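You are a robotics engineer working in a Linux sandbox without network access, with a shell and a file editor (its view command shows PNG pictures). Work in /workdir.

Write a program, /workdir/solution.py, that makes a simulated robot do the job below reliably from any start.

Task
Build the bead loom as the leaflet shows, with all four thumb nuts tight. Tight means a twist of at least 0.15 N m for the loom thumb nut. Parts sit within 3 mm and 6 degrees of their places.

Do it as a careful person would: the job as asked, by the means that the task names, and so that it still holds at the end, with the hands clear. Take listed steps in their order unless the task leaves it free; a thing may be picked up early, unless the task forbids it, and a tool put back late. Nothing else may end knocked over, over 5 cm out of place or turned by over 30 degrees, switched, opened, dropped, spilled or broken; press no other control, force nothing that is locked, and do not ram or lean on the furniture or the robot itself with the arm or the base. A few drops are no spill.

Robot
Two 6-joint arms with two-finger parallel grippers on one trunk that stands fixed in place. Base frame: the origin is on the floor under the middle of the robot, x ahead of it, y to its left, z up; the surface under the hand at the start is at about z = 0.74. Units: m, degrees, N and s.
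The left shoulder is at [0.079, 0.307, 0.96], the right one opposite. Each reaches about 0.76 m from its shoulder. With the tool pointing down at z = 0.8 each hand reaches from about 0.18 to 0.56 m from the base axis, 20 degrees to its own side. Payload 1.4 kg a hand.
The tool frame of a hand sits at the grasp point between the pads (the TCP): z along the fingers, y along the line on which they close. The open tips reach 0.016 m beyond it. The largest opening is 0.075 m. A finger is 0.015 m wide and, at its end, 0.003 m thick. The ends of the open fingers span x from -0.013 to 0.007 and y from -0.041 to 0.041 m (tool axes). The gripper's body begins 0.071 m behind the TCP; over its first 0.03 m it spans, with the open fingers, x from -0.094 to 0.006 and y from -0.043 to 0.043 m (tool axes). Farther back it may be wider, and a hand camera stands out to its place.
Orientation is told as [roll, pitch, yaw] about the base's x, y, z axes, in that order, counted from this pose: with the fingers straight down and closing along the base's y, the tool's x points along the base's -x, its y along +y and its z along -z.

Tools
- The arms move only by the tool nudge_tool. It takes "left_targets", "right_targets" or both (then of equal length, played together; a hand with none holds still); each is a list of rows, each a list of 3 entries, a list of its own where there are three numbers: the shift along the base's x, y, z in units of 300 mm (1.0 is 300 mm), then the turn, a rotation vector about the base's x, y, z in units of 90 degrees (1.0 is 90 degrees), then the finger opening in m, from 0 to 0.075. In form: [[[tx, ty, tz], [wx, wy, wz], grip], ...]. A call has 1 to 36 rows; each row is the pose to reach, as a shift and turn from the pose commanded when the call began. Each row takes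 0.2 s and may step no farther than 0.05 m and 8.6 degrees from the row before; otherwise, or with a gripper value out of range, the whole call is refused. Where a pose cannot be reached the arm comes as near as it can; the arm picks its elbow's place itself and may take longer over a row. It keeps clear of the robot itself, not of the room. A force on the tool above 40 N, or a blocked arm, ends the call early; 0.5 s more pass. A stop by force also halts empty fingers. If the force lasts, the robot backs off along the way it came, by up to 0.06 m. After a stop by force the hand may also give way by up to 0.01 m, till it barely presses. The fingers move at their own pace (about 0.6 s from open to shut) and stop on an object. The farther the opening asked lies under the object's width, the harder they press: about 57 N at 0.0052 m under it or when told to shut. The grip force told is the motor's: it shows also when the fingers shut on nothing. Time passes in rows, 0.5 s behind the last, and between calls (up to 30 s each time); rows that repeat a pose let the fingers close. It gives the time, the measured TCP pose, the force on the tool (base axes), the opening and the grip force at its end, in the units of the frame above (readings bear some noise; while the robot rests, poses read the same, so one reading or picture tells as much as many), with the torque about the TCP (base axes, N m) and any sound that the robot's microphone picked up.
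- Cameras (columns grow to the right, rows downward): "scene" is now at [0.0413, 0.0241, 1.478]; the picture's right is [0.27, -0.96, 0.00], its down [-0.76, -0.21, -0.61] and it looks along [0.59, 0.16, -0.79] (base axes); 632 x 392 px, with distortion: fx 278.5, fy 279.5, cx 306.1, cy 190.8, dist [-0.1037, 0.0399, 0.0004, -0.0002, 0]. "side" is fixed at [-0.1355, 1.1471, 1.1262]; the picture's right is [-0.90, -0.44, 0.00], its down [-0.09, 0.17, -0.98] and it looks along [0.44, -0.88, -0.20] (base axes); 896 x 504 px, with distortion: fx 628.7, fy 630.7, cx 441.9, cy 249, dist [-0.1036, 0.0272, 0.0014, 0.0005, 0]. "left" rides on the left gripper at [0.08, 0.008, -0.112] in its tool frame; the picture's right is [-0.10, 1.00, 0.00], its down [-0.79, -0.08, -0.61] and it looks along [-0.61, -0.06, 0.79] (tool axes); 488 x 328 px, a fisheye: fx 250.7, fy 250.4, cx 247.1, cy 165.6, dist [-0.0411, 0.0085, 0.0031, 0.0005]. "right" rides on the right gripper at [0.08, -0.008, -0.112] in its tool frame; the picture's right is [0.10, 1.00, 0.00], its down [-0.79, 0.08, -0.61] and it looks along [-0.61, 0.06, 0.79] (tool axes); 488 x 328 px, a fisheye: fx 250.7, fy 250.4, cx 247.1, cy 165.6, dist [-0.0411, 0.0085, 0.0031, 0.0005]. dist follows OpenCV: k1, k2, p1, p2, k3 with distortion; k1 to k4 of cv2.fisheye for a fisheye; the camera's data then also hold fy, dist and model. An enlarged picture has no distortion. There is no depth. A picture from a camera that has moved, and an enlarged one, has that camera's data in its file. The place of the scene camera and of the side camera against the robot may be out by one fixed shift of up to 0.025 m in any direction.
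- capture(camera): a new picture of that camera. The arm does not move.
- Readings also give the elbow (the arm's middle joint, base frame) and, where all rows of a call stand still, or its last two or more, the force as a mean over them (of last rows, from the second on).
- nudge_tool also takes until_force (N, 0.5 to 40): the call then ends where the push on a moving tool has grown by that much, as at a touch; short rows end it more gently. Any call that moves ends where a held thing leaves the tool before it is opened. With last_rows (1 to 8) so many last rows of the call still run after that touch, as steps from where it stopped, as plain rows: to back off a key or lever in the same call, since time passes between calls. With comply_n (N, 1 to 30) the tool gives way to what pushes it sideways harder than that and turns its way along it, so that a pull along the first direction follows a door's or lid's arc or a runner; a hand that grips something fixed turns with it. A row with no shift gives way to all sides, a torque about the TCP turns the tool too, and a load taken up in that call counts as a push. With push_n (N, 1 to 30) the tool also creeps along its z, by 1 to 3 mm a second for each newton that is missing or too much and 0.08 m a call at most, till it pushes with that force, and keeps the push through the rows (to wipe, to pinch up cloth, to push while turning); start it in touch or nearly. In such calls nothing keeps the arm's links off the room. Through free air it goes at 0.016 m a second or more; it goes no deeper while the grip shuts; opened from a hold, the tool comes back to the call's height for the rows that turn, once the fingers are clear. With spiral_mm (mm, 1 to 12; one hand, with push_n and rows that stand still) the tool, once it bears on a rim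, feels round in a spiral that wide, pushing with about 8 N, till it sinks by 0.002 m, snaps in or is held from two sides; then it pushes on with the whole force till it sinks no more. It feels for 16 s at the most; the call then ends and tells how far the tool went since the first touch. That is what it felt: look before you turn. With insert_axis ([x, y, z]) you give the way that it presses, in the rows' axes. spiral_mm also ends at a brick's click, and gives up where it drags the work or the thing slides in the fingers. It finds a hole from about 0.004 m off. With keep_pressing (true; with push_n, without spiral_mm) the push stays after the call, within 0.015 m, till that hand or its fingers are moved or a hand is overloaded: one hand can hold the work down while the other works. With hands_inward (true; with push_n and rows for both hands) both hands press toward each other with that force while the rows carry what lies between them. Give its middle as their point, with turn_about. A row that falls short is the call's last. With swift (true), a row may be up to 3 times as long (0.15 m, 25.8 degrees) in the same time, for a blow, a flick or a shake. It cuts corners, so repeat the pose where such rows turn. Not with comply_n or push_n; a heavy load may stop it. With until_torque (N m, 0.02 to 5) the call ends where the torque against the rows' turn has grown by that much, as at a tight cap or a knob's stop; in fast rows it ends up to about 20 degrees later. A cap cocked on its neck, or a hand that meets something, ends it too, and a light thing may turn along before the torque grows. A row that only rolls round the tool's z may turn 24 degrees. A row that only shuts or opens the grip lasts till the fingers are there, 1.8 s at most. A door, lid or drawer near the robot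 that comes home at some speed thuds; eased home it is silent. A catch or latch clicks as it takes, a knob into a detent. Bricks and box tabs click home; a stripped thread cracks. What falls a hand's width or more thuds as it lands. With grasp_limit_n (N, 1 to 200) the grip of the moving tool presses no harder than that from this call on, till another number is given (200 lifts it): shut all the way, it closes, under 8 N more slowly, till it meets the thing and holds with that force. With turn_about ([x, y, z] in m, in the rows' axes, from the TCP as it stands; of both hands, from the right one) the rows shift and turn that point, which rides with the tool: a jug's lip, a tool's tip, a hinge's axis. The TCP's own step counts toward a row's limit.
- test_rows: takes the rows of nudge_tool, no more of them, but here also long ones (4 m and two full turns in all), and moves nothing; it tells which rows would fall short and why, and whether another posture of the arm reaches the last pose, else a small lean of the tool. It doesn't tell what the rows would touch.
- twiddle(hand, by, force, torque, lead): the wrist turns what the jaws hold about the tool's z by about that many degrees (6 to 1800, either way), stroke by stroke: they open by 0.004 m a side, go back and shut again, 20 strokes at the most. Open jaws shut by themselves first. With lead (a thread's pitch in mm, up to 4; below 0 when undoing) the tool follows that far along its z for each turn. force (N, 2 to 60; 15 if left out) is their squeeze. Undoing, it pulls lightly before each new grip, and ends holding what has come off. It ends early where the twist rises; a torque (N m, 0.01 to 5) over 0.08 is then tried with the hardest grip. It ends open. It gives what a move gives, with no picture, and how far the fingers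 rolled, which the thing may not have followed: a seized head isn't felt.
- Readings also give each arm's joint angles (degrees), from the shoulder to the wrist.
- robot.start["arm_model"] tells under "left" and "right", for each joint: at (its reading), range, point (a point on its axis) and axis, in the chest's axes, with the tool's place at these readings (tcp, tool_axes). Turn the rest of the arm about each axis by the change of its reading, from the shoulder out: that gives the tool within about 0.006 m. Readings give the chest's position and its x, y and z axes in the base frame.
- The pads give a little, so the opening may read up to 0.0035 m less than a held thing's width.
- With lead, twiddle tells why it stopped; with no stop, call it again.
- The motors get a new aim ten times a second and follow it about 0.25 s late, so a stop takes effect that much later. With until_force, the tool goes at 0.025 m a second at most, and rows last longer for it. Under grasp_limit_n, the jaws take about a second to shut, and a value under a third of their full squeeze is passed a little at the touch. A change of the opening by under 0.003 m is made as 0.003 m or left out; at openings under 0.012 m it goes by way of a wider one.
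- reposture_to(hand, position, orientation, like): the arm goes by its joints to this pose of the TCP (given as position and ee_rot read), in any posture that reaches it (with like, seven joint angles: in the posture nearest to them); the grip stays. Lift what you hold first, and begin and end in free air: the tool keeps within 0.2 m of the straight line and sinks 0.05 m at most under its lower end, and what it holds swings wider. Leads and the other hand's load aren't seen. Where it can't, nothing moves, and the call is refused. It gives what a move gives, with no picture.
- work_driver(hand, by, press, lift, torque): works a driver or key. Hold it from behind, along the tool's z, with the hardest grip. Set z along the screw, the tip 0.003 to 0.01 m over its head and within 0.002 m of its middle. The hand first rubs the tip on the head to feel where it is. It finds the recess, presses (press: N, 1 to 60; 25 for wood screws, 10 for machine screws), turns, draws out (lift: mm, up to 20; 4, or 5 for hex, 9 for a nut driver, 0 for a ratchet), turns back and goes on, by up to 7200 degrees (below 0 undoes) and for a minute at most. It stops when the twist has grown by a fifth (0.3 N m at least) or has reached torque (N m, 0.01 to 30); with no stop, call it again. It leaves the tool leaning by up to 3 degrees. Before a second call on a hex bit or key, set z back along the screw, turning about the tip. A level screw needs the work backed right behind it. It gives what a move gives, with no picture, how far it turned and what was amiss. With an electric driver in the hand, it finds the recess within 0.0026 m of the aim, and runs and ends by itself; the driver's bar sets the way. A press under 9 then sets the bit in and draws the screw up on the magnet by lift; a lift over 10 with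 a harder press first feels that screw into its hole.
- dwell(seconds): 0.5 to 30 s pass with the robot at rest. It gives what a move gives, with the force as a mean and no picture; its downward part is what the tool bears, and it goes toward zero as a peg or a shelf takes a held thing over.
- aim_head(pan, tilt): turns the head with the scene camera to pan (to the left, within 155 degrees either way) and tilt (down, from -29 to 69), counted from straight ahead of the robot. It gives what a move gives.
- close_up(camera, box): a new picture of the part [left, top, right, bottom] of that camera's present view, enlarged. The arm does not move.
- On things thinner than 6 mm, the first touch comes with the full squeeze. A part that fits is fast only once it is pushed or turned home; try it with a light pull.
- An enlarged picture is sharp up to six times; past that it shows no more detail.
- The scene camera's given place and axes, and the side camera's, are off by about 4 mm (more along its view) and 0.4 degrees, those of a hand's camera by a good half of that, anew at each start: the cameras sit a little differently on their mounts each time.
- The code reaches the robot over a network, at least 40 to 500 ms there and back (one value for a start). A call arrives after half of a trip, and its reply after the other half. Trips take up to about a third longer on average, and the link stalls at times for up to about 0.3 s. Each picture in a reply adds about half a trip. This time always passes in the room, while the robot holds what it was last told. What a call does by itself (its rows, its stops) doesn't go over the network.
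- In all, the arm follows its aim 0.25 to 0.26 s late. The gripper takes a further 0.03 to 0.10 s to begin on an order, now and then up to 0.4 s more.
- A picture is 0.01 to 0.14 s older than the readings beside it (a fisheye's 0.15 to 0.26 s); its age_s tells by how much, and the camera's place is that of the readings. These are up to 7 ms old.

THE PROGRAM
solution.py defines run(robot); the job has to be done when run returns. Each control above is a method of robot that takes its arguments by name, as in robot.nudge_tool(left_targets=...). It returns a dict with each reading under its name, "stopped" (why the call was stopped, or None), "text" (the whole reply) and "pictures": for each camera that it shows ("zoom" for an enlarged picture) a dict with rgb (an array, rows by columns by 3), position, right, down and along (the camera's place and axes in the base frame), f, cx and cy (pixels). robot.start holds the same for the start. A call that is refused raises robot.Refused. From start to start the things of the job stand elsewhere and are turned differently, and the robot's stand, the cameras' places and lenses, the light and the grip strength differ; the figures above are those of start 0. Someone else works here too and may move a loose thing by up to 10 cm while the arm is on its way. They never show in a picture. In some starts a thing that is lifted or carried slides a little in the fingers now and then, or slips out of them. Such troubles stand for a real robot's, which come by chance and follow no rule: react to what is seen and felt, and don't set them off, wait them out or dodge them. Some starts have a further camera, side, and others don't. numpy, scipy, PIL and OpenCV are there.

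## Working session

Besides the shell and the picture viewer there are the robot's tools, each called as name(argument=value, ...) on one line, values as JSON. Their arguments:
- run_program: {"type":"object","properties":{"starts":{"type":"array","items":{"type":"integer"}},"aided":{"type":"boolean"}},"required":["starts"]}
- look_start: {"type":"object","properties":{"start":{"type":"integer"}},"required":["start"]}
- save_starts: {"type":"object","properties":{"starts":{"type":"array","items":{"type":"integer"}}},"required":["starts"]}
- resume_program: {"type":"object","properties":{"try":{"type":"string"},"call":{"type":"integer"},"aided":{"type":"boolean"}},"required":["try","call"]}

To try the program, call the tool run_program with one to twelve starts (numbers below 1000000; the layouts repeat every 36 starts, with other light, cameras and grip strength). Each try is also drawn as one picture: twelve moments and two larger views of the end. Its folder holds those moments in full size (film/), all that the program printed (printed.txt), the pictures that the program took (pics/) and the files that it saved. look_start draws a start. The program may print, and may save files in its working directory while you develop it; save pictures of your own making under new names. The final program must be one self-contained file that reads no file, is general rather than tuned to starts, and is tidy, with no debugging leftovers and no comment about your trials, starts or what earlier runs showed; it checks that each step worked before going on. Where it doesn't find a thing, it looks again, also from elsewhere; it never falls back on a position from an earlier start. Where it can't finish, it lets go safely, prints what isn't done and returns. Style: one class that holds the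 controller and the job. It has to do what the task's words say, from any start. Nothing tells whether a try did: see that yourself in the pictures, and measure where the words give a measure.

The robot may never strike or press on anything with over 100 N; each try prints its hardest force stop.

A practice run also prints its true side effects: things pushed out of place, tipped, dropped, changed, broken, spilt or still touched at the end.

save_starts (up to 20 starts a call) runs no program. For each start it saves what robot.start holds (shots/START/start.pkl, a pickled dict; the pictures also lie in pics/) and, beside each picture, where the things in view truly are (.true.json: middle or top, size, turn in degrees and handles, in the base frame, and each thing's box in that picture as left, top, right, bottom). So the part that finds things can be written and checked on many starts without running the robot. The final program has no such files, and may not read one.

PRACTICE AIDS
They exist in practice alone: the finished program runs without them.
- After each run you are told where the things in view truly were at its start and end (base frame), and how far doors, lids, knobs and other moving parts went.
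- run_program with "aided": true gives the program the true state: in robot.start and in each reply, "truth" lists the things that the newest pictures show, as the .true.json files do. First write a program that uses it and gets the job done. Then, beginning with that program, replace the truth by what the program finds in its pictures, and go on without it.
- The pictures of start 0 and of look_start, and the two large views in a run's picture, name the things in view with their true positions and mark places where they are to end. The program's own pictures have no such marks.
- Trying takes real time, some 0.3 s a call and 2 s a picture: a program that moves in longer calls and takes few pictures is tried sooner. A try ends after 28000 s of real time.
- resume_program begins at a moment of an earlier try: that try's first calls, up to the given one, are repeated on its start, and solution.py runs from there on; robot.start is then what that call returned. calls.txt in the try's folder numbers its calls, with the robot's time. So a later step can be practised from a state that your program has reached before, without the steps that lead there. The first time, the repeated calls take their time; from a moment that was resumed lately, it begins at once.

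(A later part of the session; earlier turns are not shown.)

```bash
cd /workdir; ls . src dev tmp | head -120; wc -l src/*.py; cat build.py
```

```text
.:
build.py
dev
pics
runs
shots
solution.py
src
start0
tmp

dev:
__pycache__
data.py
dbg.py
ex.py
kin.py
loom.py
models.py
pk.py
rb.py
vis.py

src:
a_geom.py
b_parts.py
c_match.py
d_scene.py
e_plan.py

tmp:
a.png
b.png
c0.png
c1.png
c13.png
c15.png
c16.png
c17.png
c18.png
c19.png
c2.png
c3.png
c4.png
c5.png
c6.png
c7.png
c8.png
c9.png
d1.py
d2.py
det.sh
f1.py
f2.py
fing.pkl
k1.py
k2.py
k3.py
kin.pkl
l1.py
m0.png
m1.png
mont.py
o1.py
o1.txt
o2.py
o2.txt
p1.py
p2.py
pl.sh
s1.py
s2.py
s3.py
s4.py
s5.py
scene0.pkl
scene1.pkl
scene13.pkl
scene15.pkl
scene16.pkl
scene17.pkl
scene18.pkl
scene19.pkl
scene2.pkl
scene3.pkl
scene4.pkl
scene5.pkl
scene6.pkl
scene7.pkl
scene8.pkl
scene9.pkl
  179 src/a_geom.py
  188 src/b_parts.py
  176 src/c_match.py
  273 src/d_scene.py
  285 src/e_plan.py
 1101 total
import glob,sys
s=''.join(open(f).read() for f in sorted(glob.glob('/workdir/src/*.py')))
open('/workdir/dev/loom.py','w').write(s.rstrip()+'\n')
```

```bash
cd /workdir; cat src/a_geom.py src/b_parts.py
```

```text
"""Builds the bead loom in the leaflet's order.

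The head camera finds the board, the base and the loose parts by fitting their outlines. The hand
cameras refine each grasp and each placing, and their sightings calibrate the arms. A part that lies
too far out or the wrong way up is first set down somewhere better.

Lengths are in metres, except in the outlines of parts and fingers (millimetres). Angles are degrees.
"""
from types import SimpleNamespace as Record

import cv2
import numpy as np
from numpy.linalg import inv, norm
from scipy.ndimage import gaussian_filter1d
from scipy.optimize import least_squares
from scipy.spatial import ConvexHull
from scipy.spatial.distance import cdist
from scipy.spatial.transform import Rotation

MM = 1e-3
DEG = np.pi / 180
X, Y, Z = np.eye(3)


# ---------------------------------------------------------------------------------------- poses

def unit(v):
    return v / (norm(v, axis=-1, keepdims=True) + 1e-12)


def pose(rotation=np.eye(3), position=(0, 0, 0)):
    """One 4x4 pose, or a stack of them."""
    rotation, position = np.asarray(rotation), np.asarray(position)
    T = np.zeros(np.broadcast_shapes(rotation.shape[:-2], position.shape[:-1]) + (4, 4))
    T[..., :3, :3], T[..., :3, 3], T[..., 3, 3] = rotation, position, 1
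    return T


def turn(axis, degrees):
    """The pose (or stack of poses) of a turn about an axis through the origin."""
    K = np.cross(np.eye(3), axis)
    a = np.asarray(degrees)[..., None, None] * DEG
    return pose(np.eye(3) + np.sin(a) * K + (1 - np.cos(a)) * K @ K)


def at_mm(x, y, z):
    return pose(position=np.array([x, y, z]) * MM)


def shifted(T, shift):
    return pose(T[..., :3, :3], T[..., :3, 3] + shift)


def moved(T, step):
    """T shifted by step[:3] and turned on the spot by the rotation vector step[3:]."""
    return pose(Rotation.from_rotvec(step[3:]).as_matrix() @ T[:3, :3], T[:3, 3] + step[:3])


def step_to(T, goal):
    """The step that moves T to goal."""
    return np.r_[goal[:3, 3] - T[:3, 3], Rotation.from_matrix(goal[:3, :3] @ T[:3, :3].T).as_rotvec()]


def apply(T, points):
    return np.asarray(points) @ np.swapaxes(T[..., :3, :3], -1, -2) + T[..., None, :3, 3]


def point(T, p):
    return T[..., :3, :3] @ p + T[..., :3, 3]


def angle(a, b):
    return np.arccos(np.clip((a * b).sum(-1), -1, 1)) / DEG


def aligning(a, b):
    """The least rotation that takes the direction a to b."""
    axis = np.cross(a, b)
    if norm(axis) < 1e-6:
        axis = np.cross(a, Y if abs(a[1]) < .9 else X)
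    return turn(unit(axis), angle(a, b))


def spread(shift_mm, turn_degrees):
    """Standard deviations of a pose along and about the world's axes."""
    return np.r_[np.ones(3) * shift_mm * MM, np.ones(3) * turn_degrees * DEG]


# --------------------------------------------------------------------------------------- shapes
# A shape has edge samples and convex solids. A sample is a row: point, step along the edge, the
# normals of the two faces that meet there, and whether it only shows as an outline (a round wall).

def shape(edges=(), solids=()):
    return Record(edges=np.vstack([np.zeros((0, 13)), *edges]), solids=list(solids))


def join(*shapes):
    return shape([s.edges for s in shapes], [body for s in shapes for body in s.solids])


def placed(s, T):
    e, back = s.edges, inv(T)
    turned = (e[:, 3:12].reshape(-1, 3, 3) @ T[:3, :3].T).reshape(-1, 9)
    return shape([np.c_[apply(T, e[:, :3]), turned, e[:, 12]]],
                 [Record(points=apply(T, b.points), planes=b.planes @ back) for b in s.solids])


def solid(points):
    points = np.array(points, float) * MM
    return Record(points=points, planes=np.unique(ConvexHull(points).equations.round(7), axis=0))


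def box(xs, ys, zs):
    return solid([(x, y, z) for x in xs for y in ys for z in zs])


def edge(a, b, normal1, normal2, step, outline_only=False):
    a, b = np.array(a, float), np.array(b, float)
    n = max(1, int(norm(b - a) / step + .37))
    points = a + np.outer((np.arange(n) + .5) / n, b - a)
    return np.c_[points * MM, np.tile(np.r_[(b - a) / n * MM, normal1, normal2, outline_only], (n, 1))]


def prism(outline, half_width, step):
    """The edges of an outline in x and z (anticlockwise), drawn out along y."""
    corners = np.array(outline, float)
    ahead = np.roll(corners, -1, 0)
    way = unit(ahead - corners)
    normals = np.c_[way[:, 1], np.zeros(len(way)), -way[:, 0]]
    edges = []
    for i, ((x, z), (x2, z2)) in enumerate(zip(corners, ahead)):
        edges.append(edge((x, -half_width, z), (x, half_width, z), normals[i], normals[i - 1], step))
        for side in (-1, 1):
            y = side * half_width
            edges.append(edge((x, y, z), (x2, y, z2), normals[i], side * Y, step))
    return shape(edges)


def brick(half_length, half_width, bottom, top, step):
    outline = [(-half_length, bottom), (half_length, bottom), (half_length, top), (-half_length, top)]
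    body = box((-half_length, half_length), (-half_width, half_width), (bottom, top))
    return join(prism(outline, half_width, step), shape(solids=[body]))


def lathe(profile, step, at=(0, 0, 0), rims=None, walls=True):
    """A profile of (radius, z) turned about z; rims picks the corners that show as circles."""
    profile = np.array(profile, float)
    way = unit(np.diff(profile, axis=0))
    normals = np.c_[way[:, 1], -way[:, 0]]
    edges, solids = [], []

    def around(a, rz):
        return np.stack([rz[0] * np.cos(a), rz[0] * np.sin(a), rz[1] + 0 * a], -1)

    for i in range(1, len(profile) - 1) if rims is None else rims:
        length = 2 * np.pi * profile[i, 0]
        n = max(12, int(length / step + .37))
        a = np.arange(n) * 2 * np.pi / n
        edges.append(np.c_[(around(a, profile[i]) + at) * MM, around(a + np.pi / 2, (length / n * MM, 0)),
                           around(a, normals[i - 1]), around(a, normals[i]), np.zeros(n)])
    for low, high, normal in zip(profile, profile[1:], normals):
        if walls and normal[0] > .5 and high[1] - low[1] > 2:
            edges += [edge(around(a, low) + at, around(a, high) + at, around(a - 5 * DEG, normal),
                           around(a + 5 * DEG, normal), step, True) for a in np.arange(0, 360, 10) * DEG]
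            a = np.arange(0, 360, 22.5) * DEG
            solids.append(solid(np.vstack([around(a, low), around(a, high)]) + at))
    return shape(edges, solids)


def pin(x, y, foot, top, radius):
    return lathe([(0, foot), (radius, foot), (radius, top - 1), (radius - 1, top), (0, top)], 1.5, (x, y, 0), (3,))


def hole(x, z, radius, facing=1):
    """The mouth of a hole along z, in a face that looks up (1) or down (-1)."""
    mouth = lathe([(radius + 9, 0), (radius + .6, 0), (radius, -.6), (radius, -9)], 1, walls=False)
    return placed(mouth, at_mm(x, 0, z) @ turn(X, 90 - 90 * facing))


# ---------------------------------------------------------------------------------------- parts
# Each part's x runs along its length and its z points up as it sits in the loom.

STUDS = [(x, y) for y in (72, -12) for x in (-94, 94)]
PEG, RING = (-40, -60), (36, -60)
BOARD_LENGTH, BOARD_WIDTH, BOARD_TOP, TABLE_TOP = .78, .30, .75, .74


def base_shape():
    ring = lathe([(31, 16), (26.4, 16), (26.4, 22.6), (23.4, 22.6), (23.4, 16), (0, 16)], 2, (*RING, 0), (2, 3), False)
    return join(brick(150, 92, 4.3, 16, 3), ring, pin(*PEG, 16, 53, 3), *[pin(x, y, 16, 77.5, 2.4) for x, y in STUDS])


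def rail_shape():
    half = [(140, 0), (140, 36), (117.6, 36), (117.6, 18), (106.4, 18), (106.4, 36),
            (58.6, 36), (58.6, 20), (45.4, 20), (45.4, 36)]
    spans = [(-140, 140, 18), (-106.4, 106.4, 20), (-45.4, 45.4, 36)]
    spans += [(side * a, side * b, 36) for side in (-1, 1) for a, b in ((117.6, 140), (58.6, 106.4))]
    return join(prism(half + [(-x, z) for x, z in half[::-1]], 9, 3),
                shape(solids=[box((a, b), (-9, 9), (0, top)) for a, b, top in spans]),
                *[join(hole(side * 94, 36, 2.9), pin(side * 130, 0, 36, 45, 2.4)) for side in (-1, 1)])


def roller_shape():
    half = [(13, 30.5), (12, 31.5), (5, 31.5), (5, 53.5), (12.6, 53.5), (14.6, 55.5), (14.6, 63.5),
            (12.6, 65.5), (0, 65.5)]
    return placed(lathe([(r, -z) for r, z in half[::-1]] + half, 2), turn(Y, 90))


def comb_shape():
    outline = [(-32, 0), (32, 0), (32, 8), (54, 8), (54, 34), (-54, 34), (-54, 8), (-32, 8)]
    spring = lathe([(0, -30), (3.7, -30), (3.7, 30), (0, 30)], 3)
    return join(prism(outline, 6, 2), placed(spring, at_mm(0, 0, 37.4) @ turn(Y, 90)),
                shape(solids=[box((-54, 54), (-6, 6), (8, 34)), box((-32, 32), (-6, 6), (0, 34))]))


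def block_shape():
    return join(brick(27, 9, 0, 12, 1.5), *[hole(x, z, 2.9, up) for x in (-18, 18) for z, up in ((12, 1), (0, -1))])


def nut_shape():
    body = lathe([(0, 0), (6.3, 0), (6.3, 5), (10.3, 5), (10.3, 13.2), (9.3, 14), (0, 14)], 1)
    return join(body, hole(0, 14, 2.5), hole(0, 0, 2.5, -1))


def dish_shape():
    return lathe([(0, 0), (22, 0), (22, 20), (19, 20), (19, 3), (0, 3)], 2)


def spool_shape():
    body = lathe([(0, 0), (15, 0), (15, 2.5), (11.5, 2.5), (11.5, 29.5), (15, 29.5), (15, 32), (0, 32)], 1.5)
    return join(body, hole(0, 32, 3.7), hole(0, 0, 3.7, -1))


def finger_points():
    """Points on the finger that lies toward the tool's +y, counted from its inner face."""
    points = []
    for z in (16.5, 13, 9, 4, -2, -9, -16, -23, -30, -38, -46, -55):
        back = np.interp(z, (-55, -30, 16.5), (-94, -39, -9))
        thickness = np.interp(z, (-55, -40, -12, 16.5), (25, 19, 7.2, 3))
        points += [(x, y, z) for x in np.linspace(back, 6, int((6 - back) / 9) + 2) for y in (0, thickness)]
    return np.array(points) * MM


def body_points():
    """Points on the gripper's body, its camera and the wrist."""
    palm = [(x, y, -69) for x in np.linspace(-96, 8, 10) for y in np.linspace(-45, 45, 8)]
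    wrist = [(x, y, z) for x in (-96, -44, 8) for y in (-45, 0, 45) for z in (-100, -135, -170, -210)]
    rod = [(x, y, -112) for x in (25, 40, 55) for y in (-12, 0, 12)]
    camera = [(80 + .79 * up - .61 * ahead, y, .61 * up + .79 * ahead - 112)
              for up in (-14, 0, 14) for ahead in (-22, -10, 2, 13) for y in (-22, -11, 0, 11, 22)]
    return np.array(palm + wrist + rod + camera) * MM


FINGER, BODY = finger_points(), body_points()
FINGERTIP = np.array([-1.5, 0, 16.5]) * MM


def hand_points(opening):
    """Points on the whole hand in the tool's frame, for one opening or a list of them."""
    finger = FINGER + np.asarray(opening)[..., None, None] / 2 * Y
    return np.concatenate([finger, finger * [1, -1, 1], np.broadcast_to(BODY, finger.shape[:-2] + BODY.shape)], -2)


def hand_solids(opening):
    """What the hand hides from a camera, with a margin."""
    outline = [(-11, 18.5, 5), (8.5, 18.5, 5), (8.5, -62, 30), (-66, -62, 30)]
    fingers = [solid([(x, side * (opening / 2 / MM + y), z) for x, z, outer in outline for y in (-1.2, outer)])
               for side in (-1, 1)]
    return shape(solids=fingers + [box((-100, 12), (-60, 60), (-130, -62))])


def finger_edges(opening):
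    """The edges of the fingers that the hand's own camera sees."""
    corners = np.array([(-38.8, 0, -30), (-8.9, 0, 16.1), (4.4, 0, 17), (6.1, 2.2, 16.2), (6.1, 7.2, -12),
                        (6.2, 18.85, -40)]) + Y * (opening / 2 / MM + .4)
    return shape([edge(a * flip, b * flip, X, -Z, .6) for flip in ([1, 1, 1], [1, -1, 1])
                  for a, b in zip(corners, corners[1:])])


def grip(axis, width, xs, z, depth, cost=0., room=7):
    """Ways to close the fingers along axis on the points (x, 0, z), their tips up to depth beyond them."""
    return [(axis, width * MM, np.array([x, 0, z]) * MM, depth * MM, cost + abs(x) / 60, room * MM) for x in xs]


def grasps_of(outline, grips):
    """All tool poses in the part's frame for these grips that keep the hand clear of the part."""
    rows = []
    for axis, width, centre, depth, cost, room in grips:
        attitudes = turn(axis, np.arange(0, 360, 5)) @ aligning(Y, axis)
        for shallower, extra in ((0, 0), (2, .15), (4, .5), (5.5, 1.3)):
            tools = shifted(attitudes, centre) @ pose(position=Z * (depth - shallower * MM) - FINGERTIP)
            points = apply(tools, np.vstack([hand_points(width + 1.5 * MM), hand_points(width + 2 * room)]))
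            clear = np.ones(len(tools), bool)
            for body in outline.solids:
                near = ((points > body.points.min(0)) & (points < body.points.max(0))).all(-1)
                within = (points[near] @ body.planes[:, :3].T + body.planes[:, 3] < 0).all(-1)
                clear[np.nonzero(near)[0][within]] = False
            rows += [(T, width, room, cost + extra) for T in tools[clear]]
    tools, widths, rooms, costs = (np.array(column) for column in zip(*rows))
    return Record(tools=tools, widths=widths, rooms=rooms, costs=costs)


def kind(outline, middle, colours, probes, rests, grips, places, entry, round_about=None, two_sided=False):
    """All that is known of one kind of part.

    middle: the height of its middle. probes: places along x and the colour that shows there.
    rests: the ways that it can lie, each one move from the one before, as the direction of the part
    that points up and the lean from which it rights itself. places: where such parts sit on the base;
    entry: how far above that it begins to engage. same: the turns that leave it looking the same.
    """
    middle = Z * middle * MM
    same = turn(Z, np.arange(0, 360, 15 if round_about is Z else 180))
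    if round_about is X:
        same = (same[:, None] @ turn(X, np.arange(0, 360, 15))).reshape(-1, 4, 4)
    if two_sided:
        same = np.vstack([same, same @ pose(position=2 * middle) @ turn(X, 180)])
    return Record(shape=outline, middle=middle, colours=colours, probes=probes, rests=rests, places=places,
                  grasps=grasps_of(outline, grips), entry=entry * MM, round_about=round_about, same=same,
                  size=norm(outline.edges[:, :3] - middle, axis=1).max())


def across(x, z):
    return [at_mm(side * x, 30, z) @ turn(Z, 90) for side in (-1, 1)]


BOARD = join(brick(390, 150, -10, -2, 6), brick(387, 147, -2, 0, 6))
LEAFLET = placed(brick(212, 1.5, 0, 300, 6), turn(X, -30))
BASE = base_shape()
STUD = kind(pin(0, 0, 16, 77.5, 2.4), 50, [], [], [], grip(Y, 4.8, [0], 50, 10, room=12), [], 0, round_about=Z)

# In the order of the leaflet's steps.
KINDS = dict(
    rail=kind(rail_shape(), 18, ["brown"], [(x, "brown") for x in range(-130, 131, 20)], [(Z, 10), (Y, 20)],
              grip(Y, 18, (0, -15, 15, -30, 30), 24, 10) + grip(Y, 18, (-75, 75), 24, 12, 5)
              + grip(X, 47.8, (-82.5, 82.5), 28, 5, 6, room=3),
              [at_mm(0, y, 16) for y in (72, -12)], 61.5),
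    roller=kind(roller_shape(), 0, ["pink", "wood"], [(-60, "pink"), (0, "wood"), (60, "pink")], [(Z, 5)],
                grip(Y, 26, (0, -18, 18), 0, 10) + grip(Y, 29.2, (-59.5, 59.5), 0, 10, 1.5),
                across(112, 39), 19, round_about=X),
    comb=kind(comb_shape(), 20, ["wood"], [(x, "wood") for x in range(-48, 49, 12)], [(Z, 0), (X, 0), (Y, 20)],
              grip(Y, 12, (0, -18, 18), 24, 9) + grip(Y, 12, (-42, 42), 22, 9, 1) + grip(Z, 26, (-45, 45), 21, 4, 1),
              across(52, 28), 24),
    block=kind(block_shape(), 6, ["white"], [(x, "white") for x in (-24, -8, 0, 8, 24)], [(Z, 25), (Y, 10), (X, 0)],
               grip(Y, 18, (0, -8, 8, -17, 17), 6, 4) + grip(X, 54, [0], 6, 4, .4) + grip(Z, 12, (0, -17, 17), 6, 6),
               [at_mm(x, y, 52) for y in (72, -12) for x in (-112, 112)], 25.5, two_sided=True),
    nut=kind(nut_shape(), 8, ["brass"], [(0, "brass")], [(Z, 18), (X, 12), (-Z, 20)], grip(Y, 20.6, [0], 9.5, 6),
             [at_mm(x, y, 64) for x, y in STUDS], 13.5, round_about=Z),
    dish=kind(dish_shape(), 10, ["teal"], [(0, "teal")], [(Z, 25), (X, 5), (-Z, 25)], grip(Y, 44, [0], 12, 4),
              [at_mm(*RING, 16)], 7, round_about=Z),
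    spool=kind(spool_shape(), 16, ["white", "purple"], [(0, "purple")], [(Z, 20), (X, 20)], grip(Y, 30, [0], 16, 12),
               [at_mm(*PEG, 16)], 37, round_about=Z, two_sided=True))


def closest_same(k, goal, T):
    """Of the poses that look like goal, the one whose attitude is closest to that of T."""
    options = goal @ k.same
    goal = options[(options[:, :3, :3] * T[:3, :3]).sum((1, 2)).argmax()]
    if k.round_about is not None:
        goal = goal @ turn(k.round_about, step_to(goal, T)[3:] @ goal[:3, :3] @ k.round_about / DEG)
    return goal


def rest_of(k, T):
    """The number of the rest that the pose is nearest to."""
    return int(np.argmax([((T @ k.same)[:, 2, :3] @ up).max() for up, _ in k.rests]))
```

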